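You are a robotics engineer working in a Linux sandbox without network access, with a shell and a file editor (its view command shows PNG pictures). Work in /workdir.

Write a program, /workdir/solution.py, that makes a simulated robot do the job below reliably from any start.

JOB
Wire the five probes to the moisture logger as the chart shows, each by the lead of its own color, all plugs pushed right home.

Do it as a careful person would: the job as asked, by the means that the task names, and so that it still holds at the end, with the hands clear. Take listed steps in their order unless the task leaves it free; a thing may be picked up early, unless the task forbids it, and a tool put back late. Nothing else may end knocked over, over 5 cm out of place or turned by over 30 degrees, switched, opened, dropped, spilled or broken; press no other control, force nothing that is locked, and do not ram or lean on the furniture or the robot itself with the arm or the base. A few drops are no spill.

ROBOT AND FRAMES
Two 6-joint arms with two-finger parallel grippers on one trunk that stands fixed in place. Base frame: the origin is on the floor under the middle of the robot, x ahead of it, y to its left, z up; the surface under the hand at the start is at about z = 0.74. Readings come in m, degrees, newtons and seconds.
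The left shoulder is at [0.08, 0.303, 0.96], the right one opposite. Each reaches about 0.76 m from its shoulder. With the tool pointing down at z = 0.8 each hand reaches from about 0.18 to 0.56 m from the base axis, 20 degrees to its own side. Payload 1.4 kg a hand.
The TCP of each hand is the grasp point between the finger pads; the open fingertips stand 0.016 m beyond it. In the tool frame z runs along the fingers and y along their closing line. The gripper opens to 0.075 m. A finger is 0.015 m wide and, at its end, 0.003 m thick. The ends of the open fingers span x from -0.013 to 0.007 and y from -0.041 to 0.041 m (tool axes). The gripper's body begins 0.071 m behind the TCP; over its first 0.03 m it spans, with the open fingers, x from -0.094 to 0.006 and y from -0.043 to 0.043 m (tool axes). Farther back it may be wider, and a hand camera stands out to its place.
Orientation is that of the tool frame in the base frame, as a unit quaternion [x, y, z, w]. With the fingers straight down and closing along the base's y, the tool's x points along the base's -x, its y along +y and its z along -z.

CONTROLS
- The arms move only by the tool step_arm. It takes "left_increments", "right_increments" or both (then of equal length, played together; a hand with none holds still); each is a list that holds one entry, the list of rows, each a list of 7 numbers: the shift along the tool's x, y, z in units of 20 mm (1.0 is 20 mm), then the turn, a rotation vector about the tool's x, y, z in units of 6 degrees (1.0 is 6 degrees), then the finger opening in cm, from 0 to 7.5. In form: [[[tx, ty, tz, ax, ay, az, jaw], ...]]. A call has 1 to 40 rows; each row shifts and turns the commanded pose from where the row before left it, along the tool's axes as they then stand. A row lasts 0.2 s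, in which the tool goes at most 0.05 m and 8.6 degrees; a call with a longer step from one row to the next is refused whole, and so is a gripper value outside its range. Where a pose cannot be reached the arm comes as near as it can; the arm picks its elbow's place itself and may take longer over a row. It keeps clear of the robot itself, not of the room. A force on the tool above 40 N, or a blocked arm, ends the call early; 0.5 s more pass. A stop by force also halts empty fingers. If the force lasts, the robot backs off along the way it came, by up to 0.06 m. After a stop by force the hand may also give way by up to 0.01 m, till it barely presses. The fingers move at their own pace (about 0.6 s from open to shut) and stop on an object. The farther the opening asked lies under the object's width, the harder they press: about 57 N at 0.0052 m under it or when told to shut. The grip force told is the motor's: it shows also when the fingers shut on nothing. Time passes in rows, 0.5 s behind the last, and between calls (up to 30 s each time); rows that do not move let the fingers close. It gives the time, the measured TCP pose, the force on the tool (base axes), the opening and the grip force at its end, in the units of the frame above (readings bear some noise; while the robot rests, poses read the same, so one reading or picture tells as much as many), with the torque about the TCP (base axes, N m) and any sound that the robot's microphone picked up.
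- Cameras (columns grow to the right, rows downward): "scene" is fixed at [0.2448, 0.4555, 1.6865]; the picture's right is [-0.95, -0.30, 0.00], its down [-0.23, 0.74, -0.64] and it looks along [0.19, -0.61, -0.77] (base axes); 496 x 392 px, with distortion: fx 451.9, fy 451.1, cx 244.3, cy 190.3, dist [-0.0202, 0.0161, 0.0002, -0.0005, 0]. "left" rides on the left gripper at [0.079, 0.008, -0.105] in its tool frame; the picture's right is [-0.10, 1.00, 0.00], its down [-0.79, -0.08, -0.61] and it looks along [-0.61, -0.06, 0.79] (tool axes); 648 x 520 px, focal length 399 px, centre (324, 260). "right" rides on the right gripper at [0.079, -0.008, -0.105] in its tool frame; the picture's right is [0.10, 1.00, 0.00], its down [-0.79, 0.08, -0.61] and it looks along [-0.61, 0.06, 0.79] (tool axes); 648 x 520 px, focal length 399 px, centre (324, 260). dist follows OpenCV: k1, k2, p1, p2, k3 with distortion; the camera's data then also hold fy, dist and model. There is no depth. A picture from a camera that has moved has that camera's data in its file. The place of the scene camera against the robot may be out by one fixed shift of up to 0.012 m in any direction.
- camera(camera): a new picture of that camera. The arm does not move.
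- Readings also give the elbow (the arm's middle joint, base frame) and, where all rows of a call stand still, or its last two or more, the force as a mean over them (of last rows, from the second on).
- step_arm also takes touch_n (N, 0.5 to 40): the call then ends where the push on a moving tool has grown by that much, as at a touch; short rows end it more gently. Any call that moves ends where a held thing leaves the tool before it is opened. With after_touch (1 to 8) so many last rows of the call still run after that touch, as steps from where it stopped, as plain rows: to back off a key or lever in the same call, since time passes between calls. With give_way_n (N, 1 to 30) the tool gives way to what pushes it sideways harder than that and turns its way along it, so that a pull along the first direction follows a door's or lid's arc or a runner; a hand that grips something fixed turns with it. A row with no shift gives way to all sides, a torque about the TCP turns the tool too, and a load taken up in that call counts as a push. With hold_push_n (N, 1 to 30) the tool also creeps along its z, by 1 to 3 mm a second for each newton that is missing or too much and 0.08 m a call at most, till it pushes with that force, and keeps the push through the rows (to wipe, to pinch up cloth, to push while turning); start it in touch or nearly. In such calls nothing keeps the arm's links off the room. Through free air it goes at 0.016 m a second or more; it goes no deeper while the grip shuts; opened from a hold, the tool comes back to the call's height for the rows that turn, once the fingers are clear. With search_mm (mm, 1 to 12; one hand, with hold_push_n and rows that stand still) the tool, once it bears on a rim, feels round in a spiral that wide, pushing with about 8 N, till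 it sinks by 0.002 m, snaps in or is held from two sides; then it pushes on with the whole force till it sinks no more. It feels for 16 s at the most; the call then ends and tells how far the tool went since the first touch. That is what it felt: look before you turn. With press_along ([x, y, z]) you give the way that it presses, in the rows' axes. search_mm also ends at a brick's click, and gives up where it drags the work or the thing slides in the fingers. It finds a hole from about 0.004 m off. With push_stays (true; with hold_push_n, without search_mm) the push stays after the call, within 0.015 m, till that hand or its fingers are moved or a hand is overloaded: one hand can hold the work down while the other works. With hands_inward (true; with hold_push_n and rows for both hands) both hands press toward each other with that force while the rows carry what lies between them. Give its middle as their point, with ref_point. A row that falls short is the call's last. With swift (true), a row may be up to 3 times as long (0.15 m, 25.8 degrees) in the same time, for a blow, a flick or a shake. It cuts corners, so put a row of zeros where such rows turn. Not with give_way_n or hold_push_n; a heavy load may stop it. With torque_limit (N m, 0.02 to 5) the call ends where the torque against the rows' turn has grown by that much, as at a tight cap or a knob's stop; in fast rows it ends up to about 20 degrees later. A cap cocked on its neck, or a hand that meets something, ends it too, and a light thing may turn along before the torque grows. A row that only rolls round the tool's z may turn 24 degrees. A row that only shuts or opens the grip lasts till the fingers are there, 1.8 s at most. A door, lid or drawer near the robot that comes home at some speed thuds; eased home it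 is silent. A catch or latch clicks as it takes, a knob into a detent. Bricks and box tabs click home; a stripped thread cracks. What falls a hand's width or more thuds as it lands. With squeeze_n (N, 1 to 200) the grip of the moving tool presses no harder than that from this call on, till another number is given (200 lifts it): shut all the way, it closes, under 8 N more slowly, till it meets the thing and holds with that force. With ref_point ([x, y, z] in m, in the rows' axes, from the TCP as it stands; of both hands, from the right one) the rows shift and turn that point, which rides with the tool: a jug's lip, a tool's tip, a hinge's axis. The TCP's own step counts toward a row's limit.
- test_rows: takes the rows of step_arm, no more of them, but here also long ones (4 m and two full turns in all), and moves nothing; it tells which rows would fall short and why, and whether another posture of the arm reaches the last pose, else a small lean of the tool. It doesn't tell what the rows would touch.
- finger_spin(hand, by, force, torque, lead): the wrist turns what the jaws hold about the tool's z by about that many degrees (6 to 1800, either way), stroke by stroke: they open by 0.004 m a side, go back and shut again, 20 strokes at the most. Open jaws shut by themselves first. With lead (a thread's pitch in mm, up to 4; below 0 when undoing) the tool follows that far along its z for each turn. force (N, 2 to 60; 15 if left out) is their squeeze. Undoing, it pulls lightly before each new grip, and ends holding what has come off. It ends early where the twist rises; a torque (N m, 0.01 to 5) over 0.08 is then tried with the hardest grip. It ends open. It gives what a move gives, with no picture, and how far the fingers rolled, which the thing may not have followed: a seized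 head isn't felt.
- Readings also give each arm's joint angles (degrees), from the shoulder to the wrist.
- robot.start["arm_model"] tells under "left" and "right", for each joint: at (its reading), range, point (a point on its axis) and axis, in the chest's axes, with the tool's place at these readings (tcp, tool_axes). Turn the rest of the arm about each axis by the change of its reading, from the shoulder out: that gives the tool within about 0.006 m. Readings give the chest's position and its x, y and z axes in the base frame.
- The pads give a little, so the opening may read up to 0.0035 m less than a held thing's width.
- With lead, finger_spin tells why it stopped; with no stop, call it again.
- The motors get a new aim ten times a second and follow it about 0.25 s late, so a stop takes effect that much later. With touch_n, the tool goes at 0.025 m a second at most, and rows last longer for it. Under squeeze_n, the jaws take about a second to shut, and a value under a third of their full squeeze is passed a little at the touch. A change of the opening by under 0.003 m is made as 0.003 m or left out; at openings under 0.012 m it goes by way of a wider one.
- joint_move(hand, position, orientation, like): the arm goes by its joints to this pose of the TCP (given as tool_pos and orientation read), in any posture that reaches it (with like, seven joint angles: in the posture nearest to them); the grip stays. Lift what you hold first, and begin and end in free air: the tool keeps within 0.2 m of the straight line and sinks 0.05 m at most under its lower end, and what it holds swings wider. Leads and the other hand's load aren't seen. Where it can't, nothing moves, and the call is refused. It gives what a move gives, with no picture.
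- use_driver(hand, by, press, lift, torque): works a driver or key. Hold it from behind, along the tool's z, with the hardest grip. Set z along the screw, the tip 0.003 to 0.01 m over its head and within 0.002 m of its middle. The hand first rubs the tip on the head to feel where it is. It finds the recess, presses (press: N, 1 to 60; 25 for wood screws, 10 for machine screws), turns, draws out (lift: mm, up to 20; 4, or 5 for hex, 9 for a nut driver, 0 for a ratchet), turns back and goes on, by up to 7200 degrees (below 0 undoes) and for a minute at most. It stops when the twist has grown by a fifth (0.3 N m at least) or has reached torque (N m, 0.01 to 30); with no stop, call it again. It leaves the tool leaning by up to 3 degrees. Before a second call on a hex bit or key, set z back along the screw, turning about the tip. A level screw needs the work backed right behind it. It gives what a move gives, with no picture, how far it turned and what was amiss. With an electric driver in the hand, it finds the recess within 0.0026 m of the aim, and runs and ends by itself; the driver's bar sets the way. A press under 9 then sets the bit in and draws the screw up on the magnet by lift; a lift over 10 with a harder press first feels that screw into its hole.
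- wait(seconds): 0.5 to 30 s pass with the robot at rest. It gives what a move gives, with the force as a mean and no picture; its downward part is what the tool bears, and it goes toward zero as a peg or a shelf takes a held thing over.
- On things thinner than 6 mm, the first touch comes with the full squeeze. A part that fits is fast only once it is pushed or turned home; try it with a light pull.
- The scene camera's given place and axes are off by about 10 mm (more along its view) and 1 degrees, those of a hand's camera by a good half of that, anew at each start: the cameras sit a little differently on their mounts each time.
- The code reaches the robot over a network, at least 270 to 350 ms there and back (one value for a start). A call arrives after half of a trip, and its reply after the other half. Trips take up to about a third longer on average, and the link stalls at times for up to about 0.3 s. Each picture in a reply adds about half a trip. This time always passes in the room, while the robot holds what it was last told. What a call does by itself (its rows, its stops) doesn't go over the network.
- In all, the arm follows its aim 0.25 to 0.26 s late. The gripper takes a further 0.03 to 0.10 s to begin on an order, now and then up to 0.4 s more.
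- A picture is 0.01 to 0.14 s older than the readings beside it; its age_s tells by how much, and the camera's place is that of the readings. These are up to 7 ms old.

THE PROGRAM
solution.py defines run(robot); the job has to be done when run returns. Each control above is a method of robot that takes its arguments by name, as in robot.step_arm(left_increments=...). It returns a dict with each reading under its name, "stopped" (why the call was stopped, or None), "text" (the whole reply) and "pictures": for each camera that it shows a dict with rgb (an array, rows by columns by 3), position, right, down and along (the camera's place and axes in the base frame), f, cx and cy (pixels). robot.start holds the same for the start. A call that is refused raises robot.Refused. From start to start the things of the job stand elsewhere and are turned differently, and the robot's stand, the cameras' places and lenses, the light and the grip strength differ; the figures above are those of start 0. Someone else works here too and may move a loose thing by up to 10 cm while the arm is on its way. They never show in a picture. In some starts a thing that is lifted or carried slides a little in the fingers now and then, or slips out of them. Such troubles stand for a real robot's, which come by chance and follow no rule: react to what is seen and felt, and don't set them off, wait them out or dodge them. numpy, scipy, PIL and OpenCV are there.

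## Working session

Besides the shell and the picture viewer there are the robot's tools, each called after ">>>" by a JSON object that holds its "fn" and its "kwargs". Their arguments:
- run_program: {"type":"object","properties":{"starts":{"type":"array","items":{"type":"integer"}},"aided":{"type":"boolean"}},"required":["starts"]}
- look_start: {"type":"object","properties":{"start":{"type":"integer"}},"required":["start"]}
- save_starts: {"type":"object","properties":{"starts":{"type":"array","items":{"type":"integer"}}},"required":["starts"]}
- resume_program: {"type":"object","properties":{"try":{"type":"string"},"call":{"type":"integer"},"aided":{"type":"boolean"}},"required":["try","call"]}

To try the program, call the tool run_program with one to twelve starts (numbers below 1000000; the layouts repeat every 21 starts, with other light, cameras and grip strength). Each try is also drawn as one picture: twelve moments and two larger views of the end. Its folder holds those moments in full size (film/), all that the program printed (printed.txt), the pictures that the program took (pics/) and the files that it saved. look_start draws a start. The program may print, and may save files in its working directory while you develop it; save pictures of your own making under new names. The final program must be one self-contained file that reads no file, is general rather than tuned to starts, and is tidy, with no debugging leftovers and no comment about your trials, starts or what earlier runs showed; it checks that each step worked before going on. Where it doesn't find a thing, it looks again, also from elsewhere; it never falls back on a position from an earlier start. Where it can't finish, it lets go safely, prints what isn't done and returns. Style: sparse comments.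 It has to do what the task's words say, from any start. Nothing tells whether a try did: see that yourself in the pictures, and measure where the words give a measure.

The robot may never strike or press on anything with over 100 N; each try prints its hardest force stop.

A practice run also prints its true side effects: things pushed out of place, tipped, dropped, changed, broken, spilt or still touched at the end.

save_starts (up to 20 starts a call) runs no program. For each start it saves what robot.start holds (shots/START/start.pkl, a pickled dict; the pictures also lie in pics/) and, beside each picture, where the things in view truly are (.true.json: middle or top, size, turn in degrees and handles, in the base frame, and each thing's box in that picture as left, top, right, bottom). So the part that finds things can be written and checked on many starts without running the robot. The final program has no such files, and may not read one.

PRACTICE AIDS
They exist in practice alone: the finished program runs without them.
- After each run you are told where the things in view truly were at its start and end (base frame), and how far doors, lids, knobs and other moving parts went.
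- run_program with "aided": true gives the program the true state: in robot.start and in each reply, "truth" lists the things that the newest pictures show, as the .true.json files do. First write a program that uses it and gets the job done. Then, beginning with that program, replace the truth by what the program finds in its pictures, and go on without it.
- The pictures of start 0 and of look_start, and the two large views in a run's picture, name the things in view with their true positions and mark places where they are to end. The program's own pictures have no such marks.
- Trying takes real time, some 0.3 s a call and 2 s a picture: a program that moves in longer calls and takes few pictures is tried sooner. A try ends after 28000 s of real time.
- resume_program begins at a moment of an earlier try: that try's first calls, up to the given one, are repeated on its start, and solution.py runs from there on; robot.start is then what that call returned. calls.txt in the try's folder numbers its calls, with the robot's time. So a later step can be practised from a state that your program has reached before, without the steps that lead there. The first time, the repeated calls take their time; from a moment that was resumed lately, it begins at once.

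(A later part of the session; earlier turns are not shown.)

```bash
cd /workdir && cat src/see.py src/bench.py
```

```text
def find_fingertips(views):
    """The pixels of the open fingertips: what is never table in any of the pictures is finger."""
    warm = np.min([cv2.GaussianBlur(view.warm, (0, 0), 0.8) for view in views], axis=0)
    tips = []
    for left, root in ((150, 130), (370, 470)):
        part = warm[150:300, left:left + 130]
        mask = np.uint8(part > (np.median(part[:15]) + np.median(warm[310:340, root:root + 30])) / 2)
        count, labels, stats, _ = cv2.connectedComponentsWithStats(
            cv2.morphologyEx(mask, cv2.MORPH_OPEN, np.ones((3, 3))))
        if count < 2:
            return None
        v, u = np.nonzero(labels == 1 + stats[1:, 4].argmax())
        tips.append([left + u[v < v.min() + 5].mean(), 150 + v.min()])
    tips = np.array(tips)
    return tips if tips[:, 1].min() > 152 and 180 < norm(tips[0] - tips[1]) < 285 else None


def find_rings(view):
    """The pixels of the middles of the free ports: grey discs on black."""
    points, uv = view.from_above(PORT_Z)
    grey = view.tone.mean(axis=2)
    plan = sample(grey, uv)
    score = cv2.erode(plan * view.shows(points), hoop(6)) - cv2.dilate(plan, hoop(13))
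    found = []
    for centre in points[peaks(cv2.GaussianBlur(score, (0, 0), 1), 0.2, 15)]:
        def outline(x):
            stretch = np.array([[1 + x[2], x[4], 0], [x[4], 1 + x[3], 0], [0, 0, 1]])
            return [centre + flat(x[:3]) + circle(PORT_RADIUS * k) @ stretch for k in (1, 1.01)]

        x, good = fit_outline(view, grey, outline, np.zeros(5), np.array([0.005, 0.005, 0.2, 0.2, 0.1]), (4, 2))
        if good.mean() > 0.75:
            found.append(view.project(centre + flat(x[:3])))
    return np.reshape(found, (-1, 2))


def find_sockets(view):
    """The colour and the pixel of each free socket: an evenly coloured disc with a dark hole."""
    points, uv = view.from_above(SOCKET_Z)
    plan = sample(view.bright, uv)
    low, high = cv2.erode(plan, hoop(6, 10)), cv2.dilate(plan, hoop(6, 10))
    depth = np.maximum(low - cv2.GaussianBlur(plan, (0, 0), 0.8), 0) * (high - low < 0.3) * view.shows(points)
    found = []
    for i, j in zip(*peaks(depth, 0.12, 15)):
        rim = view.project(points[i, j] + circle(0.008, 12))
        colours = [c for c in COLOURS if np.mean(sample(view.shade(c), rim) > 0) > 0.8]
        near = np.s_[max(i - 3, 0):i + 4, max(j - 3, 0):j + 4]
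        if colours:
            found.append((colours[0], np.average(uv[near].reshape(-1, 2), axis=0, weights=depth[near].ravel())))
    return found


def row_of_ports(points):
    """Which of the points are five in a row at the ports' pitch, from the robot's left to its right."""
    for first, last in itertools.permutations(points, 2):
        if first[1] > last[1] and abs(norm(last - first) / (4 * PORT_PITCH) - 1) < 0.15:
            gaps = lengths(np.linspace(first, last, 5)[:, None] - points)
            if gaps.min(axis=1).max() < 0.006:
                return gaps.argmin(axis=1)
    return None


def marks_on(view, centre, axis, along, across=(0,)):
    """Pixels of a grid, given in mm along and across rods, as these face the camera."""
    side = np.cross(axis, centre - view.origin)
    side /= lengths(side)[..., None]
    grid = np.array(list(itertools.product(along, across))) / 1000
    return view.project(centre[..., None, :] + grid[:, :1] * axis[..., None, :] + grid[:, 1:] * side[..., None, :])


def plug_likeness(view, colour, centre, axis):
    """How well the body of a plug at each of these poses fills a patch of its colour: up to 2."""
    tint = view.tint(colour)
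    core = marks_on(view, centre, axis, (-10, -5, 0, 5, 10))
    full = np.maximum(sample(tint, core).mean(axis=-1, keepdims=True), 0.6)

    def share(along, across):
        return np.clip(3 * sample(tint, marks_on(view, centre, axis, along, across)) / full - 1, 0, 1).mean(axis=-1)

    body = share((-12, -6, 0, 6, 12), (-4.5, 0, 4.5)) * np.minimum(
        1.6 * np.mean(sample(view.shade(colour), core) > 0, axis=-1), 1)
    return body + 0.5 * (1 - share((-10, 0, 10), (-9, 9))) + 0.5 * (1 - share((-19, 19), (-5, 5)))


def cylinder_outline(view, centre, axis, radius, half, ends=(-1, 1)):
    sight = centre - view.origin
    across = unit(np.cross(axis, sight))
    bulge = np.cross(axis, across) * np.sign(sight @ axis)
    edge = [(centre + s * half * axis + k * radius * across, k * across)
            for s in np.linspace(-0.85, 0.85, 8) for k in (-1, 1)]
    edge += [(centre + k * half * axis + radius * (np.cos(a) * across + k * np.sin(a) * bulge), k * axis)
             for a in np.radians(np.linspace(40, 140, 8)) for k in ends]
    points, outward = np.array(edge).transpose(1, 0, 2)
    return points, points + 1e-4 * outward


def find_plugs(view, colour, bench, z=TABLE + PLUG_RADIUS):
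    """The middle, the heading of the pin and the score of each plug that lies level at that height."""
    tint = view.tint(colour)
    width = cv2.distanceTransform(np.uint8((view.shade(colour) > -0.05) & (tint > 0.45)), cv2.DIST_L2, 5)
    v, u = peaks(width * view.free, 2, 3)
    points = view.on_plane(np.column_stack([u, v]), z)
    depth = (points - view.origin) @ view.axes[:, 2]
    radius = width[v, u] * depth / view.focal
    inland = colour != "white" or bench.mapped(bench.ground, points) > 0.006
    points = points[(radius > 0.0036) & (radius < 0.016) & (depth < 0.5) & inland & bench.in_sight(view, points)][:1500]
    axes = circle(1.0, 36)
    centres = points[:, None, None] + np.array([-0.005, 0, 0.005])[:, None, None] * axes
    centres, axes = centres.reshape(-1, 3), np.broadcast_to(axes, centres.shape).reshape(-1, 3)
    score = plug_likeness(view, colour, centres, axes)
    centres, axes, score = centres[score > 1.5], axes[score > 1.5], score[score > 1.5]
    relief, body, pin = (sample(view.bright, marks_on(view, centres, axes, along))
                         for along in ((-22, -20, -18), (-5, 0, 5), (20, 22, 24)))
    score += 0.5 * np.clip((np.minimum(body.mean(axis=1), pin.mean(axis=1)) - relief.min(axis=1)) / 0.8, 0, 1)
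    if colour == "white":
        score -= np.maximum(0.4 - sample(view.table, marks_on(view, centres, axes, (-15, 0, 15), (-13, 13))).mean(axis=1), 0)
    found = []
    while len(score) and score.max() > 2.2 and len(found) < 4:
        centre, axis = centres[score.argmax()], axes[score.argmax()]

        def plug(x):
            return centre + flat(x[:3]) + x[3] * (view.origin - centre) / (view.origin - centre)[2], turn(UP * x[2]) @ axis

        x, good = fit_outline(view, np.clip(tint, 0.1, 0.9),
                              lambda x: cylinder_outline(view, *plug(x), PLUG_RADIUS, PLUG_HALF),
                              np.zeros(4), np.array([0.003, 0.003, 0.15, 0.006]), (5, 3, 2))
        if good.mean() > 0.36 and view.shows(centre + np.outer([-0.022, 0, 0.022], axis)).all():
            found.append((centre + flat(x[:3]), plug(x)[1], score.max(), good.mean()))
        offset = centres - centre
        score[(abs(offset @ axis) < 0.028) & (abs(offset @ np.cross(UP, axis)) < 0.01)] = 0
    return found


def merge_plugs(views, colour, bench):
    """The plugs that these pictures agree on, the surest first."""
    seen = [(centre, axis, (score - 2.1) * (0.3 + edges) * (unit(view.origin - centre)[2] / norm(view.origin - centre)) ** 2)
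            for view in views for centre, axis, score, edges in find_plugs(view, colour, bench)]
    centres, axes, weights = (np.array(part) for part in zip(*seen)) if seen else np.zeros((3, 0))
    plugs = []
    while weights.any() and len(plugs) < 2:
        close = lengths(centres[:, None] - centres) < 0.012
        group = close[(close @ weights).argmax()]
        best = (weights * group).argmax()
        plugs.append((centres[best], axes[best] * np.sign((weights * group) @ axes @ axes[best])))
        weights[group | (lengths(centres - centres[best]) > LEAD_LENGTH)] = 0
    return plugs


def cord_mask(view, colour):
    """The pixels of thin lines of that colour."""
    shade = view.shade(colour)
    image, least = (view.bright, 0.3) if colour == "white" else (shade, 0.1)
    thin = cv2.morphologyEx(image, cv2.MORPH_TOPHAT, cv2.getStructuringElement(cv2.MORPH_ELLIPSE, (15, 15))) > least
    return cv2.morphologyEx(np.uint8(thin & (shade > 0.02) & view.free), cv2.MORPH_OPEN, np.ones((2, 2)))


def find_cord(views, colour, bench, top=0.93, least=1.0):
    """Points of a cord in space: on each ray through it, the place that the other pictures agree on."""
    masks = [cord_mask(view, colour) for view in views]
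    gaps = [cv2.distanceTransform(1 - mask, cv2.DIST_L2, 5) for mask in masks]
    cloud = [np.zeros((0, 3))]
    for view, mask in zip(views, masks):
        uv = np.argwhere(mask)[np.argsort(-cv2.GaussianBlur(np.float32(mask), (0, 0), 2)[mask > 0]), ::-1]
        uv = uv[np.unique(uv // 5, axis=0, return_index=True)[1]]
        points = view.on_plane(uv[:, None], np.arange(TABLE - 0.004, top, 0.003)[:, None])
        others = [(second, gap) for second, gap in zip(views, gaps) if second is not view]
        fits = [second.shows(points) * np.maximum(
            1 - sample(gap, second.project(points)) * lengths(points - second.origin) / second.focal / 0.004, -1)
            for second, gap in others]
        score = sum((np.maximum(fit, 0) for fit in fits), 0 * points[..., 0])
        likely = score > 0.8 * least
        for (second, _), fit in zip(others, fits):
            score[likely] += np.minimum(fit[likely], 0) * bench.in_sight(second, points[likely])
        score[likely] *= bench.in_sight(view, points[likely])
        score[:, 1:-1] = (score[:, :-2] + 2 * score[:, 1:-1] + score[:, 2:]) / 4
        best = points[np.arange(len(uv)), score.argmax(axis=1)]
        cloud.append(best[(score.max(axis=1) > least) & (lengths(best - view.origin) < 0.6)])
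    return np.vstack(cloud)


def trace_cord(cloud, anchor):
    """The points of a cloud that make up one cord, its direction at each, and the way along it to each.

    The way counts from the anchor, or without one from an end.
    """
    nodes, axes, tree = [], [], KDTree(cloud)
    for point in cloud[np.unique(np.rint(cloud / 0.006), axis=0, return_index=True)[1]]:
        near = cloud[tree.query_ball_point(point, 0.014)]
        spread, directions = np.linalg.eigh(np.cov(near.T)) if len(near) > 9 else (np.zeros(3), None)
        if spread[2] > max(3 * spread[1], 0.005 ** 2):
            axes.append(directions[:, 2])
            nodes.append(near.mean(axis=0) + axes[-1] * (axes[-1] @ (point - near.mean(axis=0))))
    if len(nodes) < 5:
        return np.zeros((0, 3)), np.zeros((0, 3)), np.zeros(0)
    count, nodes = len(nodes), np.array(nodes + [anchor] * (anchor is not None))
    gaps = lengths(nodes[:, None] - nodes)
    links = np.where(gaps < 0.014, gaps, minimum_spanning_tree(gaps * (gaps < (0.05 if anchor is None else 0.1))).toarray())
    ways = dijkstra(links, directed=False)
    ways[ways > CORD_LENGTH + 0.04] = -1
    way = ways[ways.max(axis=1).argmax() if anchor is None else -1, :count]
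    return nodes[:count][way >= 0], np.array(axes)[way >= 0], way[way >= 0]


def cord_shift(view, colour, points, across):
    """How far these points of a cord must move across to lie on it in the picture, or None if it is not there."""
    shifts = np.arange(-0.018, 0.0181, 0.0005)
    uv = view.project(points + np.multiply.outer(shifts, across)[:, None])
    score = sample(cv2.GaussianBlur(np.float32(cord_mask(view, colour)), (0, 0), 2), uv).mean(axis=1) - 12 * abs(shifts)
    return shifts[score.argmax()] if score.max() > 0.25 else None


def crowding(view, centre, axis):
    """How much of the room for a finger beside a plug is taken up by cords."""
    grid = np.array(list(itertools.product(np.linspace(-0.011, 0.007, 7), np.linspace(0.009, 0.017, 5), [0])))
    marks = at_height(centre, TABLE + CORD_RADIUS) + np.array([grid, grid * [1, -1, 1]]) @ frame(UP, axis).T
    beside = abs((marks - centre) @ unit(np.cross(axis, centre - view.origin))) > PLUG_RADIUS + 0.002
    cords = np.max([cord_mask(view, colour) for colour in COLOURS], axis=0)
    return np.mean(sample(cords, view.project(marks)) * beside, axis=1).max()


def read_chart(view):
    """The index of each colour's port. The rows run from port 1 down to port 5, each led by a disc of its colour."""
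    coloured, discs = [colour for colour in COLOURS if colour != "white"], []
    for colour in coloured:
        width = cv2.distanceTransform(np.uint8((view.shade(colour) > 0) & view.free), cv2.DIST_L2, 5)
        v, u = peaks(cv2.GaussianBlur(width, (0, 0), 1.5), 5, 15)
        discs.append(sorted(zip(u, v, width[v, u]), key=lambda disc: -disc[2])[:5])
    best = -np.inf, None
    for choice in map(np.array, itertools.product(*discs)):
        rays, radius = view.rays(choice[:, :2]), choice[:, 2].mean()
        order = np.argsort(-rays[:, 2] / lengths(rays))
        for gap in range(5) if choice[:, 2].min() > 0.75 * radius else ():
            rows = np.delete(np.arange(5), gap)
            step, first = np.polyfit(rows, choice[order, :2], 1)
            if lengths(first + np.outer(rows, step) - choice[order, :2]).max() < 0.3 * radius < norm(step) / 7 < radius / 2:
                white = sample(view.tone.min(axis=2), first + gap * step + circle(0.5 * radius, 12)[:, :2]).min()
                if white > best[0]:
                    best = white, {"white": gap, **{coloured[k]: int(row) for k, row in zip(order, rows)}}
    return best[1]


def held_likeness(view, colour, centre, axis):
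    """How well the edges of the body, the strain relief and the pin lie on edges of the picture."""
    across = np.cross(axis, centre - view.origin)
    across /= lengths(across)[:, None]
    near = np.cross(axis, across)
    tail_first = np.sum(axis * (centre - view.origin), axis=1) > 0

    def drop(image, inner, outer, angles):
        marks = [(a, r * np.cos(t), r * np.sin(t)) for a, r in (inner, outer) for t in np.radians(angles)]
        values = sample(image, view.project(centre[:, None] + np.array(marks) / 1000 @ np.stack([axis, near, across], axis=1)))
        return values[:, :len(angles)] - values[:, len(angles):]

    def fit(edges):
        return sum(weight * np.tanh(drop(*edge) / scale).mean(axis=1) for *edge, scale, weight in edges)

    tint, light = np.clip(view.tint(colour), 0, 1), np.log(np.exp(view.bright) - 5)
    arc, wide = np.arange(-50, 51, 20), np.arange(-90, 91, 30)
    from_behind = [(tint, (13.5, 6.5), (14.9, 6.5), arc, 0.4, 3), (light, (-13.8, 4.5), (-14.8, 3.6), arc, 0.7, 2),
                   (light, (-24.2, 2.3), (-22.8, 2.6), wide, 0.7, 1.5)]
    from_ahead = [(tint, (13.5, 6.5), (14.9, 6.5), 180 + arc, 0.4, 3), (tint, (-13.5, 6.5), (-14.9, 6.5), arc, 0.4, 2),
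                  (light, (-24.2, 2.3), (-22.8, 2.6), wide, 0.7, 1.5)]
    sides = [(tint, (a, 6), (a, 7), (-90, 90), 0.4, 0.7) for a in (-8, 0, 6, 12)]
    sides += [(light, (a, r + 0.5), (a, r - 0.5), (-90, 90), 0.7, 0.5) for a, r in ((-19, 3.3), (-22.5, 2.8))]
    pin = np.hstack([drop(view.tone, *edge) for edge in (((28, 0), (29.4, 0), (0,)), ((27.2, 1), (28.3, 1.8), (-90, 90)),
< truncated lines 267-336 >
... * (lengths(points - guess) < reach)
    depth = (cv2.erode(plan, hoop(9)) - cv2.dilate(plan, hoop(1, 3))) * seen
    if depth.max() < 0.25:
        return None
    near = lengths(points - points[np.unravel_index(depth.argmax(), depth.shape)]) < 0.0028
    dark = np.maximum(np.median(plan[near]) / 2 + plan[near].min() / 2 + 0.1 - plan[near], 0)
    return np.average(points[near], axis=0, weights=dark)


def outside(a, b):
    return np.hypot(np.maximum(a, 0), np.maximum(b, 0)) + np.minimum(np.maximum(a, b), 0)


class Bench:
    """Where the logger and the probes stand, and which plugs are in."""

    def __init__(self):
        self.logger = None
        self.sockets, self.homes = {}, {}
        self.block_yaw = 0.0
        self.wiring = {}
        self.seated = set()
        self.tried, self.doubted, self.stalled = [], [], []
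        self.plugs = {colour: [] for colour in COLOURS}
        self.cords = {colour: np.zeros((0, 3)) for colour in COLOURS}
        self.places = {colour: [] for colour in COLOURS}
        self.ground = self.chart = self.lid_pattern = None

    def ports(self, logger=None):
        x, y, yaw = self.logger if logger is None else logger
        return np.array([x, y, PORT_Z]) + np.outer(np.arange(-2, 3) * PORT_PITCH, [np.cos(yaw), np.sin(yaw), 0])

    def set_ports(self, points):
        along = points[-1] - points[0]
        self.logger = np.r_[points.mean(axis=0)[:2], np.arctan2(along[1], along[0])]

    def boxes(self):
        """The logger and the wood block: middle, long axis, half length, half width, top."""
        along = heading(np.degrees(self.logger[2]))
        return [(flat(self.logger) - PORT_SETBACK * np.cross(UP, along), along, 0.12, 0.0425, PORT_Z),
                (flat(self.sockets["green"]), heading(self.block_yaw), 0.07, 0.0475, PROBE_TOP)]

    def lid(self, skew=0, margin=0):
        half = 0.126 + margin, 0.048 + margin
        return level_grid(at_height(self.logger, PORT_Z), np.degrees(self.logger[2]) + skew, half, 0.001)

    def posts(self):
        """All that is round: middle, radius, top."""
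        posts = [(hole, 0.008, hole[2] + 0.042) for hole in (self.hole(*key) for key in self.seated)]
        for colour, socket in self.sockets.items():
            posts.append((socket, SOCKET_RADIUS, SOCKET_Z))
            if colour == "white":
                posts += [(socket, 0.029, PROBE_TOP), (socket, 0.052, TABLE + 0.008)]
            elif colour != "green":
                posts.append((socket, 0.05, PROBE_TOP))
        return posts

    def hole(self, colour, end):
        return self.sockets[colour] if end == "probe" else self.ports()[self.wiring[colour]]

    def anchor(self, colour):
        """The top of the one plug of this lead that is in, or None."""
        return next((self.hole(*key) + 0.04 * UP for key in self.seated if key[0] == colour), None)

    def tug(self, colour, places):
        """The cost of the pull on the seated plug of a lead when the other is brought to these places."""
        span = lengths(flat(places - (places if self.anchor(colour) is None else self.anchor(colour))))
        return np.where(span < 0.38, 200 * np.maximum(span - 0.3, 0), np.inf)

    def expect(self, colour, *places):
        """Forget how a lead lay, and note where to look for it."""
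        self.plugs[colour], self.cords[colour] = [], np.zeros((0, 3))
        self.places[colour] = [at_height(place, TABLE) for place in places]

    def lead_room(self, colour, points):
        """The distance of points from the other leads."""
        others = [c for c in COLOURS if c != colour]
        plugs = [centre + np.outer([-0.02, 0, 0.02], axis) for c in others for centre, axis in self.plugs[c]]
        return np.minimum(distances(points, [self.cords[c] for c in others]), distances(points, plugs) - 0.01)

    def clearance(self, points, chart=True):
        """The distance of points from the nearest thing on the table."""
        sides = [(lengths((points - middle)[..., :2]) - radius, top) for middle, radius, top in self.posts()]
        for middle, along, long, wide, top in self.boxes():
            a, b = abs((points - middle) @ along) - long, abs((points - middle) @ np.cross(UP, along)) - wide
            sides.append((outside(a, b), top))
        room = np.min([outside(side, points[..., 2] - top) for side, top in sides], axis=0)
        if chart and self.chart is not None:
            room = np.minimum(room, self.mapped(self.chart, points) + 0.3 * (points[..., 2] - TABLE))
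        return room

    def litter_room(self, points, but):
        """The level distance of each set of points from the loose plugs, leaving out the plug at the given place."""
        room = np.ones(len(points))
        for centre, axis in itertools.chain(*self.plugs.values()):
            offset = points - centre
            gap = outside(abs(offset @ axis) - 0.018, abs(offset @ np.cross(UP, axis)) - PLUG_RADIUS).min(axis=1)
            room = np.where(lengths(but - centre) > 0.006, np.minimum(room, gap), room)
        return room

    def walls(self):
        """Places at the foot of upright faces to lever a pin against, the way into the face, and how little they are liked."""
        for light, (middle, along, long, wide, _) in enumerate(self.boxes()):
            across, drift = np.cross(UP, along), middle - self.homes.setdefault(light, middle)
            for normal, depth, side, half in ((along, long, across, wide), (across, wide, along, min(long, 0.105))):
                half -= 0.015 + 0.012 * light
                for sign, shift, skew in itertools.product((-1, 1), np.linspace(-half, half, 7), (0, 15, -15)):
                    yield (middle + sign * depth * normal + shift * side + TABLE * UP, turn(UP * np.radians(skew)) @ normal * -sign,
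                           5 * light + 35 * abs(shift) + abs(skew) / 6 + 400 * shortfall(sign * normal @ drift, -0.012))
        for colour, socket in self.sockets.items():
            for angle in range(0, 360, 15) if colour not in ("green", "white") else ():
                yield at_height(socket, TABLE) + 0.05 * heading(angle), -heading(angle), 2

    def in_sight(self, view, points):
        """Whether nothing stands between the camera and these points."""
        rise = (view.origin - points) / (view.origin[2] - points[..., 2:])
        seen = np.min([self.clearance(points + rise * h, False) for h in (0.006, 0.02, 0.035, 0.045, 0.06)], axis=0) > 0
        if self.chart is not None:
            seen &= (self.mapped(self.chart, points) > 0) & (self.mapped(self.ground, points) > -0.012)
        return seen

    @staticmethod
    def mapped(grid, points):
        return sample(grid, (points[..., 1::-1] - MAP_CORNER[::-1]) / MAP_CELL)

    def footing(self, points):
        """How much free table there is round these points."""
        return np.minimum(self.clearance(points), self.mapped(self.ground, points))

    def note(self, view):
        """Bring the places of the probes and the logger up to date with a picture."""
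        for colour, uv in find_sockets(view):
            socket = view.on_plane(uv, SOCKET_Z)
            if ((colour, "probe") not in self.seated and norm(socket - view.origin) < 0.4
                    and 0.01 < norm(socket - self.sockets[colour]) < 0.13):
                log('  SOCKET MOVED', view.n, colour, socket * 1000)
                self.sockets[colour] = socket
        self.track_logger(view)

    def empty_holes(self, view):
        """Which of the holes that should have a plug in them are seen to be empty."""
        seen = [(colour, "port", uv, PORT_Z) for uv in find_rings(view) for colour in COLOURS]
        seen += [(colour, "probe", uv, SOCKET_Z) for colour, uv in find_sockets(view)]
        return self.seated & {(colour, end) for colour, end, uv, z in seen
                              if norm(view.on_plane(uv, z) - self.hole(colour, end)) < 0.01}

    def shown(self, view, points):
        return view.shows(points) & self.in_sight(view, points) & (lengths(points - view.origin) < 0.42)

    def track_logger(self, view):
        """Find the lid's print in a picture and follow the logger if it has moved. False if it is not found."""
        def fit(skew, reach):
            return (*match(pattern(view, self.lid(skew, reach)), self.lid_pattern), skew)

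        if view.shows(self.lid()).mean() < 0.2 or norm(view.origin - self.ports()[2]) > 0.45:
            return False
        score, shift, skew = fit(0, 0.008)
        log('  lid', view.n, round(float(score), 2), shift, 'share', view.shows(self.lid()).mean().round(2))
        if score < 0.44:
            score, shift, skew = max((fit(skew, 0.14) for skew in range(-30, 31, 3)), key=lambda f: f[0] - abs(f[2]) / 300)
            log('  lid wide', round(float(score), 2), shift, skew)
        if score > 0.44 and (skew or norm(shift) > 6):
            yaw = self.logger[2] + np.radians(skew)
            self.logger = np.r_[self.logger[:2] + (turn(UP * yaw) @ np.r_[shift, 0])[:2] / 1000, yaw]
            log('  LOGGER MOVED', self.logger * 1000)
        return score > 0.44

    def map_table(self, views):
        """Distances to the table's rim and to the foot of the chart, and how the wood block is turned."""
        points = np.dstack(np.meshgrid(*(np.arange(n) * MAP_CELL + c for n, c in zip(MAP_SIZE, MAP_CORNER)),
                                       [TABLE], indexing="ij"))
        bare = np.any([view.shows(points) & (sample(view.table, view.project(points)) > 0.5) for view in views], axis=0)
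        disc = cv2.getStructuringElement(cv2.MORPH_ELLIPSE, (9, 9))
        room = self.clearance(points, False)
        top = cv2.morphologyEx(np.uint8(bare | (room < 0.015)), cv2.MORPH_OPEN, np.ones((3, 3)))
        top = cv2.morphologyEx(top, cv2.MORPH_CLOSE, disc)
        behind = points[..., 0] > self.logger[0] + 0.12
        top[behind & (room < 0.06)] = 1
        labels = cv2.connectedComponents(top)[1]
        top = labels == np.median(labels[room < 0])

        def distance(mask):
            inner, outer = (cv2.distanceTransform(np.uint8(m), cv2.DIST_L2, 5) for m in (mask, ~mask))
            return (inner - outer) * MAP_CELL

        self.ground = distance(top)
        self.chart = distance(top | (points[..., 0] < self.logger[0] + 0.22) | (abs(points[..., 1] - self.logger[1]) > 0.4))
        self.turn_block(views)

    def turn_block(self, views):
        rim = np.array([(a * 0.066, b * 0.0435, 0) for a in np.linspace(-1, 1, 13) for b in np.linspace(-1, 1, 9)
                        if max(abs(a), abs(b)) == 1])
        yaws = np.arange(0, 180, 1.5)
        points = at_height(self.sockets["green"], PROBE_TOP) + rim @ turns(UP, np.radians(yaws)).transpose(0, 2, 1)
        misses = sum(np.sum(view.shows(points) & (sample(view.shade("wood"), view.project(points)) < 0), axis=1)
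                     for view in views if view.shows(self.sockets["green"]))
        if np.ndim(misses):
            self.block_yaw = yaws[sum(np.roll(misses, k) * (6 - abs(k)) for k in range(-5, 6)).argmin()]

    def guess_sockets(self, sights):
        """Place the probes roughly. False if one is missing."""
        middle = self.ports()[2]
        for colour in COLOURS:
            points = np.reshape([view.on_plane(uv, SOCKET_Z) for view, _, sockets, _ in sights
                                 for c, uv in sockets if c == colour], (-1, 3))
            points = points[(lengths(points - middle) < 0.5) & (abs(points[:, 0] - middle[0]) < 0.26)]
            if len(points):
                close = lengths(points[:, None] - points) < 0.04
                self.sockets[colour] = np.median(points[close[close.sum(axis=1).argmax()]], axis=0)
        return len(self.sockets) == len(COLOURS)

    def calibrate(self, arms, tips, sights, loose):
        """Fit the errors of the arms and cameras together with the places of the ports, sockets and plugs."""
        things = [(c, "socket", socket) for c, socket in self.sockets.items()]
        things += [(c, "plug", centre) for c, plugs in self.plugs.items() for centre, _ in plugs]
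        places = np.array([place for _, _, place in things]).reshape(-1, 3)
        marks = []
        for view, rings, sockets, plugs in sights:
            seen = []
            for kind, found, reach in (("socket", sockets, 0.05 if loose else 0.015), ("plug", plugs, 0.02)):
                for colour, uv in found:
                    gaps = [(norm(view.on_plane(uv, place[2]) - place), k) for k, (*name, place) in enumerate(things)
                            if name == [colour, kind]]
                    if gaps and min(gaps)[0] < reach:
                        seen.append((5 + min(gaps)[1], uv))
            points = view.on_plane(rings, PORT_Z)
            row = row_of_ports(points)
            if row is not None:
                seen += enumerate(rings[row])
            elif not loose:
                gaps = lengths(points[:, None] - self.ports())
                seen += [(gap.argmin(), uv) for gap, uv in zip(gaps, rings) if gap.min() < 0.012]
            if seen:
                marks.append((view, [k for k, _ in seen], np.array([uv for _, uv in seen])))
        errors = np.r_[np.radians([1, 1, 1, 2, 1.5, 3]), [0.01] * 3, np.radians([0.7] * 3), 0.008, 0.004, 0.003]
        spread = np.r_[errors, errors, 0.1, 0.1, 0.3, [0.1] * 2 * len(places)]
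        prior = np.r_[np.zeros(30), self.logger, places[:, :2].ravel()]

        @functools.lru_cache(4)
        def cameras(arm, _):
            return {view: arm.eye(*arm.pose(view.q)) for view, _, _ in marks if view.arm is arm}

        def misses(x):
            arms[0].errors, arms[1].errors, self.logger, places[:, :2] = x[:15], x[15:30], x[30:33], x[33:].reshape(-1, 2)
            points, out = np.vstack([self.ports(), places]), [(x - prior) / spread]
            for view, which, uv in marks:
                view.origin, view.axes = cameras(view.arm, view.arm.errors.tobytes())[view]
                out.append((view.project(points[which]) - uv).ravel())
            for view, uv in tips:
                view.origin, view.axes = view.arm.eye(np.zeros(3), np.eye(3))
                out.append((view.project(FINGERTIPS) - uv).ravel())
            return np.concatenate(out)

        fit = least_squares(misses, np.r_[arms[0].errors, arms[1].errors, prior[30:]], x_scale=spread,
                            loss="soft_l1" if loose else "cauchy", f_scale=2.0, max_nfev=25)
        left = misses(fit.x)[len(prior):]
        self.sockets = dict(zip(self.sockets, places))
        for view, *_ in sights:
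            view.place()
        log('calibrated', len(left), np.median(abs(left)).round(2), np.mean(abs(left) > 3).round(2), self.logger * 1000, {c: s[:2] * 1000 for c, s in self.sockets.items()})
        for arm in arms: log(arm.side, np.degrees(arm.errors[:6]), arm.errors[6:9] * 1000, np.degrees(arm.errors[9:12]), arm.errors[12:] * 1000)
```

```bash
cd /workdir && sed -n 262,342p src/see.py; cat src/plan.py | head -230
```

```text
    from_ahead = [(tint, (13.5, 6.5), (14.9, 6.5), 180 + arc, 0.4, 3), (tint, (-13.5, 6.5), (-14.9, 6.5), arc, 0.4, 2),
                  (light, (-24.2, 2.3), (-22.8, 2.6), wide, 0.7, 1.5)]
    sides = [(tint, (a, 6), (a, 7), (-90, 90), 0.4, 0.7) for a in (-8, 0, 6, 12)]
    sides += [(light, (a, r + 0.5), (a, r - 0.5), (-90, 90), 0.7, 0.5) for a, r in ((-19, 3.3), (-22.5, 2.8))]
    pin = np.hstack([drop(view.tone, *edge) for edge in (((28, 0), (29.4, 0), (0,)), ((27.2, 1), (28.3, 1.8), (-90, 90)),
                                                         ((25, 1.5), (25, 2.5), (-90, 90)))])
    return np.where(tail_first, fit(from_behind), fit(from_ahead) - 0.5) + fit(sides) + 1.5 * np.tanh(lengths(pin) / 0.4).mean(axis=1)


def find_held(view, colour, least=-10, most=120):
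    """The tip, the axis (in the tool's axes) and the score of a plug held between these angles to the fingers, or None."""
    def plugs(x):
        axis = np.column_stack([np.sin(x[:, 0]), 0 * x[:, 0], np.cos(x[:, 0])])
        return PINCH + x[:, 1:2] * axis + x[:, 2:] * [0, 1, 0], axis

    def best(*ranges):
        x = np.array(list(itertools.product(*ranges)))
        centre, axis = plugs(x)
        score = held_likeness(view, colour, view.p + centre @ view.R.T, axis @ view.R.T)
        return x[score > score.max() - 0.02].mean(axis=0), score.max()

    angles, shifts = np.radians(np.arange(least, most + 1)), np.arange(-0.009, 0.013, 0.0003)
    x, _ = best(angles[::3], shifts[::2], [-0.0006, 0.0006])
    x, _ = best(x[:1], x[1:2], np.linspace(-0.0015, 0.0015, 21))
    x, score = best(angles, shifts, x[2:])
    (centre,), (axis,) = plugs(x[None])
    log('  held', view.n, colour, 'alpha', np.degrees(x[0]).round(1), x[1:3] * 1000, 'score', np.round(score, 1), true_alpha(view, colour))
    return (centre + (PLUG_HALF + PIN_LENGTH) * axis, axis, score) if score > np.interp(x[0], [1.0, 1.3], [6.7, 4.5]) else None


def angle_of(plug):
    return np.degrees(np.arctan2(plug[1][0], plug[1][2]))


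def level_grid(centre, yaw, half, cell):
    a, b = np.meshgrid(*(np.arange(-round(h / cell), round(h / cell) + 1) * cell for h in half), indexing="ij")
    return centre + a[..., None] * heading(yaw) + b[..., None] * heading(yaw + 90)


def pattern(view, points, window=True):
    """The fine detail that a picture shows on a level grid, and how far each place of it counts."""
    plan = sample(view.tone, view.project(points))
    seen = cv2.GaussianBlur(np.float32(cv2.erode(np.uint8(view.shows(points)), np.ones((7, 7))) * window), (0, 0), 1.5)
    detail = cv2.GaussianBlur(plan, (0, 0), 1) - cv2.GaussianBlur(plan, (0, 0), 2.5)
    return detail * (seen / np.hypot(lengths(detail), 0.08))[..., None], seen


def hole_pattern(view, hole, half, radius=np.inf):
    """The pattern round a hole, without the coloured cords that hang over a port."""
    grid = level_grid(hole, 0, (half, half), 0.0003)
    window = lengths(grid - hole) < radius
    if hole[2] < PROBE_TOP:
        coloured = np.max([view.shade(colour) for colour in COLOURS if colour != "white"], axis=0) > 0.15
        window &= cv2.dilate(sample(coloured, view.project(grid)), np.ones((15, 15))) < 0.5
    return pattern(view, grid, window)


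def match(wide, patch):
    """How well a pattern fits in a wider one, and by how many cells it then lies off the middle."""
    def product(a, b):
        return cv2.matchTemplate(np.float32(a), np.float32(b), cv2.TM_CCORR)

    energy = np.sum(patch[0] ** 2, axis=2)
    shared = product(wide[1] ** 2, energy) + 0.1 * energy.sum()
    score = product(wide[0], patch[0]) / np.sqrt(shared * (abs(product(np.sum(wide[0] ** 2, axis=2), patch[1] ** 2)) + 0.1 * shared))
    i, j = np.add(np.unravel_index(score[1:-1, 1:-1].argmax(), np.subtract(score.shape, 2)), 1)
    fine = [np.clip((c - a) / max(4 * b - 2 * a - 2 * c, 1e-9), -1, 1) for a, b, c in (score[i - 1:i + 2, j], score[i, j - 1:j + 2])]
    return score[i, j], np.array([i, j]) + fine - np.array(score.shape) // 2


def find_hole(view, guess, reach):
    """The middle of the dark spot nearest to the guess, on the guess's level, or None."""
    points = level_grid(guess, 0, (reach + 0.004,) * 2, 0.0003)
    plan = cv2.GaussianBlur(sample(view.bright, view.project(points)), (0, 0), 1)
    seen = cv2.erode(np.uint8(view.shows(points)), hoop(9)) * (lengths(points - guess) < reach)
    depth = (cv2.erode(plan, hoop(9)) - cv2.dilate(plan, hoop(1, 3))) * seen
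    if depth.max() < 0.25:
        return None
    near = lengths(points - points[np.unravel_index(depth.argmax(), depth.shape)]) < 0.0028
    dark = np.maximum(np.median(plan[near]) / 2 + plan[near].min() / 2 + 0.1 - plan[near], 0)
    return np.average(points[near], axis=0, weights=dark)


def hand_points():
    """Points on the shut fingers, the gripper's body and the camera (tool axes), and the finger each moves with."""
    z, flank, thick = np.array(FINGER[::-1]).T
    points = []
    for h in np.linspace(0.016, -0.054, 8):
        back = np.interp(h, z, flank)
        points += [(x, sign * np.interp(h, z, thick), h, sign)
                   for x in np.linspace(0.007, back, 2 - int(back / 0.02)) for sign in (-1, 1)]
    points += itertools.product(np.linspace(-0.094, 0.006, 6), np.linspace(-0.05, 0.05, 6), (-0.062, -0.1), [0])
    points += [(x, y, z, 0) for x, z in ((0.03, -0.085), (0.055, -0.088), (0.08, -0.09), (0.1, -0.1), (0.108, -0.125))
               for y in (-0.028, -0.01, 0.01, 0.028)]
    return np.array(points)[:, :3], np.outer(np.array(points)[:, 3], [0, 0.5, 0])


HAND, HAND_OPENS = hand_points()


def hand_at(p, R, opening):
    return p[..., None, :] + (HAND + np.multiply.outer(opening, HAND_OPENS)) @ np.swapaxes(R, -1, -2)


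def hand_room(bench, points):
    return np.minimum(bench.clearance(points).min(axis=-1), points[..., HAND[:, 2] < -0.02, 2].min(axis=-1) - TABLE)


def grasp_pose(centre, axis, part, tilt):
    """The pose that pinches a level part with the fingertips down on what it lies on."""
    R = np.stack([axis, np.cross(axis, UP), 0 * axis - UP], axis=-1) @ tilt
    corners = np.array([(x, y * (part.radius + 0.003), 0.016) for x in (-0.004, 0.007) for y in (-1, 1)])
    up = R[..., 2, :]
    depth = (part.height + (up @ corners.T).min(axis=-1)) / up[..., 2]
    return centre - part.setback * axis - depth[..., None] * R[..., 2], R


def one_rod(centre, axis):
    return centre[None], axis[None], np.zeros(1)


def batches(costs, possible, size):
    """The indices of the possible choices, the cheapest first, in parts of that size."""
    order = np.argsort(costs)
    order = order[possible[order]][:40 * size]
    return [order[k:k + size] for k in range(0, len(order), size)]


def plan_grasp(arm, bench, rods, part, angles):
    """The cheapest grasp of one of the rods (middles, axes, costs) at one of the angles (skew, lean, pitch, cost)."""
    centres, axes, costs = (np.repeat(item, len(angles), axis=0) for item in rods)
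    tilts = np.tile(Rot.from_euler("ZXY", angles[:, :3], degrees=True).as_matrix(), (len(rods[0]), 1, 1))
    p, R = grasp_pose(centres, axes, part, tilts)
    above = p - HOVER * R[..., 2]
    margin = np.minimum(arm.margin(p, R), arm.margin(above, R))
    costs = costs + np.tile(angles[:, 3], len(rods[0])) + 0.3 * shortfall(margin, 10)
    costs += sum(20 * (lengths(centres - part.setback * axes - place) < 0.015) for place in bench.tried)
    best = Grasp(np.inf)
    for some in batches(costs, margin > 2, 100):
        if costs[some[0]] > best.cost:
            break
        for spare, penalty in ((0.018, 0), (0.011, 2)):
            skew = np.arctan2(abs(tilts[some, 0, 1]), abs(tilts[some, 1, 1]))
            opening = np.minimum((2 * part.radius + spare + 0.01 * np.sin(skew)) / np.cos(skew), 0.055)
            low = hand_at(p[some] + 0.005 * UP * (part is CORD), R[some], opening)
            room = np.minimum(hand_room(bench, low), hand_room(bench, hand_at(above[some], R[some], opening)))
            room = np.minimum(room, bench.litter_room(low[:, :8], centres[some]) + 0.002)
            total = np.where(room > 0.002, costs[some] + penalty + 600 * shortfall(room, 0.012), np.inf)
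            if total.min() < best.cost:
                k = some[total.argmin()]
                best = Grasp(total.min(), arm, centres[k], axes[k], part, tilts[k], opening[total.argmin()], angles, k // len(angles))
    return best


def pivot_path(wall, held, goal, shares, lever=LEVER):
    """Poses that carry the pinch up and toward a wall, round the pin's tip, from one angle of the plug to another.

    wall holds the place of the tip, the way into the wall and how far the hand leans at first, once or for many walls.
    The plug ends just so steep that its pin, and not its body, touches the wall.
    """
    tip, inward, first = wall
    share = np.reshape(shares, (-1,) + (1,) * np.ndim(tip))
    lean = np.radians(first + (goal + STEEPEST - 92 - first) * share ** 2)
    slope = np.radians(STEEPEST + (first + 90 - held - STEEPEST) * (1 - share) ** 2)
    x, z = inward * np.cos(lean) - UP * np.sin(lean), -UP * np.cos(lean) - inward * np.sin(lean)
    R = np.stack([x, np.cross(z, x), z], axis=-1)
    pinch = UP * (0.005 * share + lever * np.sin(slope)) - inward * (lever * np.cos(slope) + PIN_RADIUS * np.sin(slope))
    return tip + pinch - R @ PINCH, R


def plan_pivot(arm, bench, colour, held, goal, start):
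    """The cheapest wall at which a plug, held at that angle to the fingers, can be levered round to the goal."""
    styles = ((0, 0.009), (9, 0.009), (18, 0.009), (9, 0.019), (18, 0.019))
    feet, inward, costs, flatter, height = (np.array(part) for part in zip(*(
        wall + style for wall, style in itertools.product(bench.walls(), styles))))
    walls = feet + np.outer(height, UP), inward, (max(held - 60, goal + STEEPEST - 92) - flatter)[:, None]
    costs += flatter / 7 + 150 * (height - 0.009) + 15 * lengths(flat(feet - start)) + bench.tug(colour, feet)
    costs += 200 * shortfall(bench.lead_room(colour, feet - 0.02 * inward), 0.02)
    costs += sum(4 * (lengths(flat(feet - place)) < 0.05) for place in bench.stalled)
    p, R = pivot_path(walls, held, goal, np.linspace(0, 1, 4))
    p, R = np.vstack([p, p[[0, 3]] - 0.025 * inward + [[0 * UP], [0.05 * UP]]]), R[[0, 1, 2, 3, 0, 3]]
    margin = arm.margin(p.reshape(-1, 3), R.reshape(-1, 3, 3)).reshape(len(p), -1).min(axis=0)
    costs += 0.3 * shortfall(margin, 10)
    best = np.inf, None
    for part in batches(costs, margin > 3, 30):
        if costs[part[0]] >= best[0]:
            break
        room = bench.clearance(hand_at(p[:, part], R[:, part], 0.013))
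        room = np.min([room[..., HAND[:, 2] < -0.02].min(axis=(0, 2)), room[4].min(axis=1),
                       bench.clearance(walls[0][part] - 0.05 * inward[part]) - 0.02], axis=0)
        total = np.where(room > 0.002, costs[part] + 400 * shortfall(room, 0.01), np.inf)
        if total.min() < best[0]:
            best = total.min(), [item[part[total.argmin()]] for item in walls]
    return best


def plan_seat(arm, bench, hole, plug, trail, used=()):
    """The cost and the axes of the best way to hold a plug (tip and axis in the tool's axes) upright over a hole.

    The camera should look along the trail, past the seated plugs, and not from a side that it has used in vain.
    """
    outward = unit(flat(hole) - arm.base)
    rolls = np.arange(-100, 101, 10)
    R = turns(UP, np.radians(rolls)) @ frame(-UP, -outward) @ frame(plug[1], np.array([1.0, 0, 0])).T
    p, sides = hole - R @ plug[0], -outward @ turns(UP, -np.radians(rolls))
    margin = np.minimum(arm.margin(p + 0.025 * UP, R), arm.margin(p - 0.04 * UP, R))
    room = bench.clearance(hand_at(p - PIN_LENGTH * UP, R, 0.024)[:, HAND[:, 2] < -0.02]).min(axis=-1)
    costs = abs(rolls) / 60 + 2 * (1 + sides @ trail) + 0.3 * shortfall(margin, 15) + 300 * shortfall(room, 0.02)
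    for offset in (flat(bench.hole(*key) - hole) for key in bench.seated):
        costs += 150 * shortfall(abs(np.cross(sides, offset) @ UP), 0.028) * (abs(sides @ offset - 0.06) < 0.05)
    costs += sum(8 * (sides @ unit(flat(side)) > 0.88) for side in used)
    # The joints give under the push, and the robot stops an arm that has given by about 0.38 rad.
    lever = R @ (plug[0] - arm.kin.wrist)
    pitch = 1.6 * norm(flat(hole) - arm.base) / STIFFNESS[1] + (lever + abs(arm.kin.links[2]) * R[:, :, 2]) @ outward / STIFFNESS[3]
    costs += 0.6 * shortfall(0.38 / np.hypot(pitch, lever @ np.cross(UP, outward) / STIFFNESS[4]), 27)
    costs[(margin < 2) | (room < 0.002)] = np.inf
    return costs.min(), R[costs.argmin()]


def held_at(angle):
    """The tip and the axis, in the tool's axes, of a plug that points so many degrees away from the fingers."""
    axis = turn([0, np.radians(angle), 0]) @ UP
    return PINCH + (LEVER - 0.002) * axis, axis


def gripped(grasp):
    tip, axis = held_at(np.sign(grasp.tilt[0, 0]) * np.degrees(np.arccos(grasp.tilt[0, 2])))
    return tip + grasp.part.setback * axis, axis


def grasp_angles(skews, leans, pitches, extra):
    """Rows of skew, lean, pitch and cost. Fingers that both lean and point back reach only the top of a rod."""
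    angles = np.array(list(itertools.product(skews, leans, pitches)), float)
    slant, lean, pitch = abs(np.sin(np.radians(angles[:, 0]))), abs(angles[:, 1]), angles[:, 2]
    return np.column_stack([angles, (3 + lean / 2) * slant + 6 * slant ** 2 + extra(slant, lean, pitch)])


SKEWS = np.array([0, 18, -18, 36, -36, 52, -52])
CORD_ANGLES = grasp_angles(
    np.r_[SKEWS, SKEWS + 180], (0, 8, -8, 15, -15), (0, 12, -12, 24, -24, -36),
    lambda slant, lean, pitch: (lean / 4.5) ** 2 + abs(pitch) / 15 + shortfall(pitch, -12) * (0.1 + 2 * slant + lean / 8))
PLUG_ANGLES = grasp_angles(
    np.r_[SKEWS, SKEWS + 180], (0, 8, -8, 16, -16, 24, -24), (0, 12, -12, 24, -24, -33, 31),
    lambda slant, lean, pitch: (lean / 12) ** 2 + abs(pitch) / 15 + 20 * ((lean > 8) & (pitch < -12)))
NECK_ANGLES = np.vstack([grasp_angles(
    SKEWS[:3] + back, range(-42, 43, 7), pitches,
    lambda slant, lean, pitch: 6 + (lean / 22) ** 4 + abs(pitch) / 15 + shortfall(pitch, -12) * lean / 40)
    for back, pitches in ((0, (-12, 0, 10, 18, 25, 31)), (180, (0, -12, -24, -33)))])
PIN_FIRST_ANGLES = grasp_angles(
    range(-36, 37, 12), range(-12, 13, 6), (-15, -8, 0, 8, 15, 22),
    lambda slant, lean, pitch: (lean / 6) ** 2 + abs(pitch - 15) / 10 + shortfall(pitch, 0) / 2 + 20 * ((lean > 8) & (pitch < -12)))


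def roll_of(arm):
    p, R = arm.pose()
    return roll_to(arm, p, turn(np.cross(-UP, R[:, 2])).T @ R[:, 0])


def roll_to(arm, p, toward):
    """The roll, within the wrist's range, that turns the camera from the base's side to that side."""
    inward = unit(arm.base - flat(p))
    return np.clip(np.arctan2(np.cross(inward, toward)[2], inward @ toward), -1.88, 1.88)


def hanging_pose(arm, p, roll):
    """The pose at p, or nearer to the base if need be, that leans away from the base no more than it must."""
    inward = unit(arm.base - flat(p))
    R = turns(np.cross(UP, inward), np.radians(np.arange(121))) @ frame(-UP, turn(UP * roll) @ inward)
    for back in np.arange(0, 0.3, 0.01):
        margin = arm.margin(p + back * inward, R)
        if margin.max() > 4:
            break
    return p + back * inward, R[np.minimum(margin, 12).argmax()]


def glide(arm, start, end, count):
    """Hanging poses from one point and roll to another, starting and ending gently."""
    shares = 0.5 - 0.5 * np.cos(np.linspace(0, np.pi, count + 1)[1:])
    return [hanging_pose(arm, x[:3], x[3]) for x in np.r_[start] + np.outer(shares, np.r_[end] - np.r_[start])]


def dangling(arm, point, roll, plug):
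    """The hanging pose at which the cord of a held plug comes down from that point."""
    return hanging_pose(arm, point + 0.06 * flat(hanging_pose(arm, point, roll)[1] @ plug[1]), roll)


def overreach(arm, points):
    return 200 * np.maximum(lengths(points - arm.kin.point[1]) - 0.71, 0)


def lanes(bench, length, gaps, skews, straights=(1,)):
    """Lines of points that lead away from the logger's ends; after a straight part they bend away from the robot."""
    middle, along = bench.boxes()[0][:2]
    back = np.cross(UP, along)
    sign, gap, shift, skew, straight = np.array(list(itertools.product(
        (-1, 1), gaps, np.linspace(-0.06, 0.06, 9), skews, straights))).T[..., None, None]
    bend = np.radians(skew) + np.clip((np.arange(0, length, LANE_STEP)[:, None] - straight) / 0.07, 0, 1.7)
    steps = LANE_STEP * (sign * np.cos(bend) * along + np.sin(bend) * back)
    tips = middle + sign * (0.12 + gap) * along + shift * back + TABLE * UP
    return tips + np.cumsum(steps, axis=1) - steps


def pick_costs(centres, axes, seats):
    """How awkward it is to plug in plugs that lie about so. seats tells for each arm how awkward all but the grasp is."""
    costs = 0
    for near in axes @ turns(UP, np.radians([-18, 0, 18])):
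        options = []
        for skew in SKEWS[:5]:
            pose = grasp_pose(centres + 0.015 * near, near, PLUG, Rot.from_euler("ZY", (skew, 10), degrees=True).as_matrix())
            options += [min(seat, 30) + abs(skew) / 10 + np.clip(10 - arm.margin(*pose), 0, 16) for arm, seat in seats.items()]
        costs += np.min(options, axis=0) / 3
```

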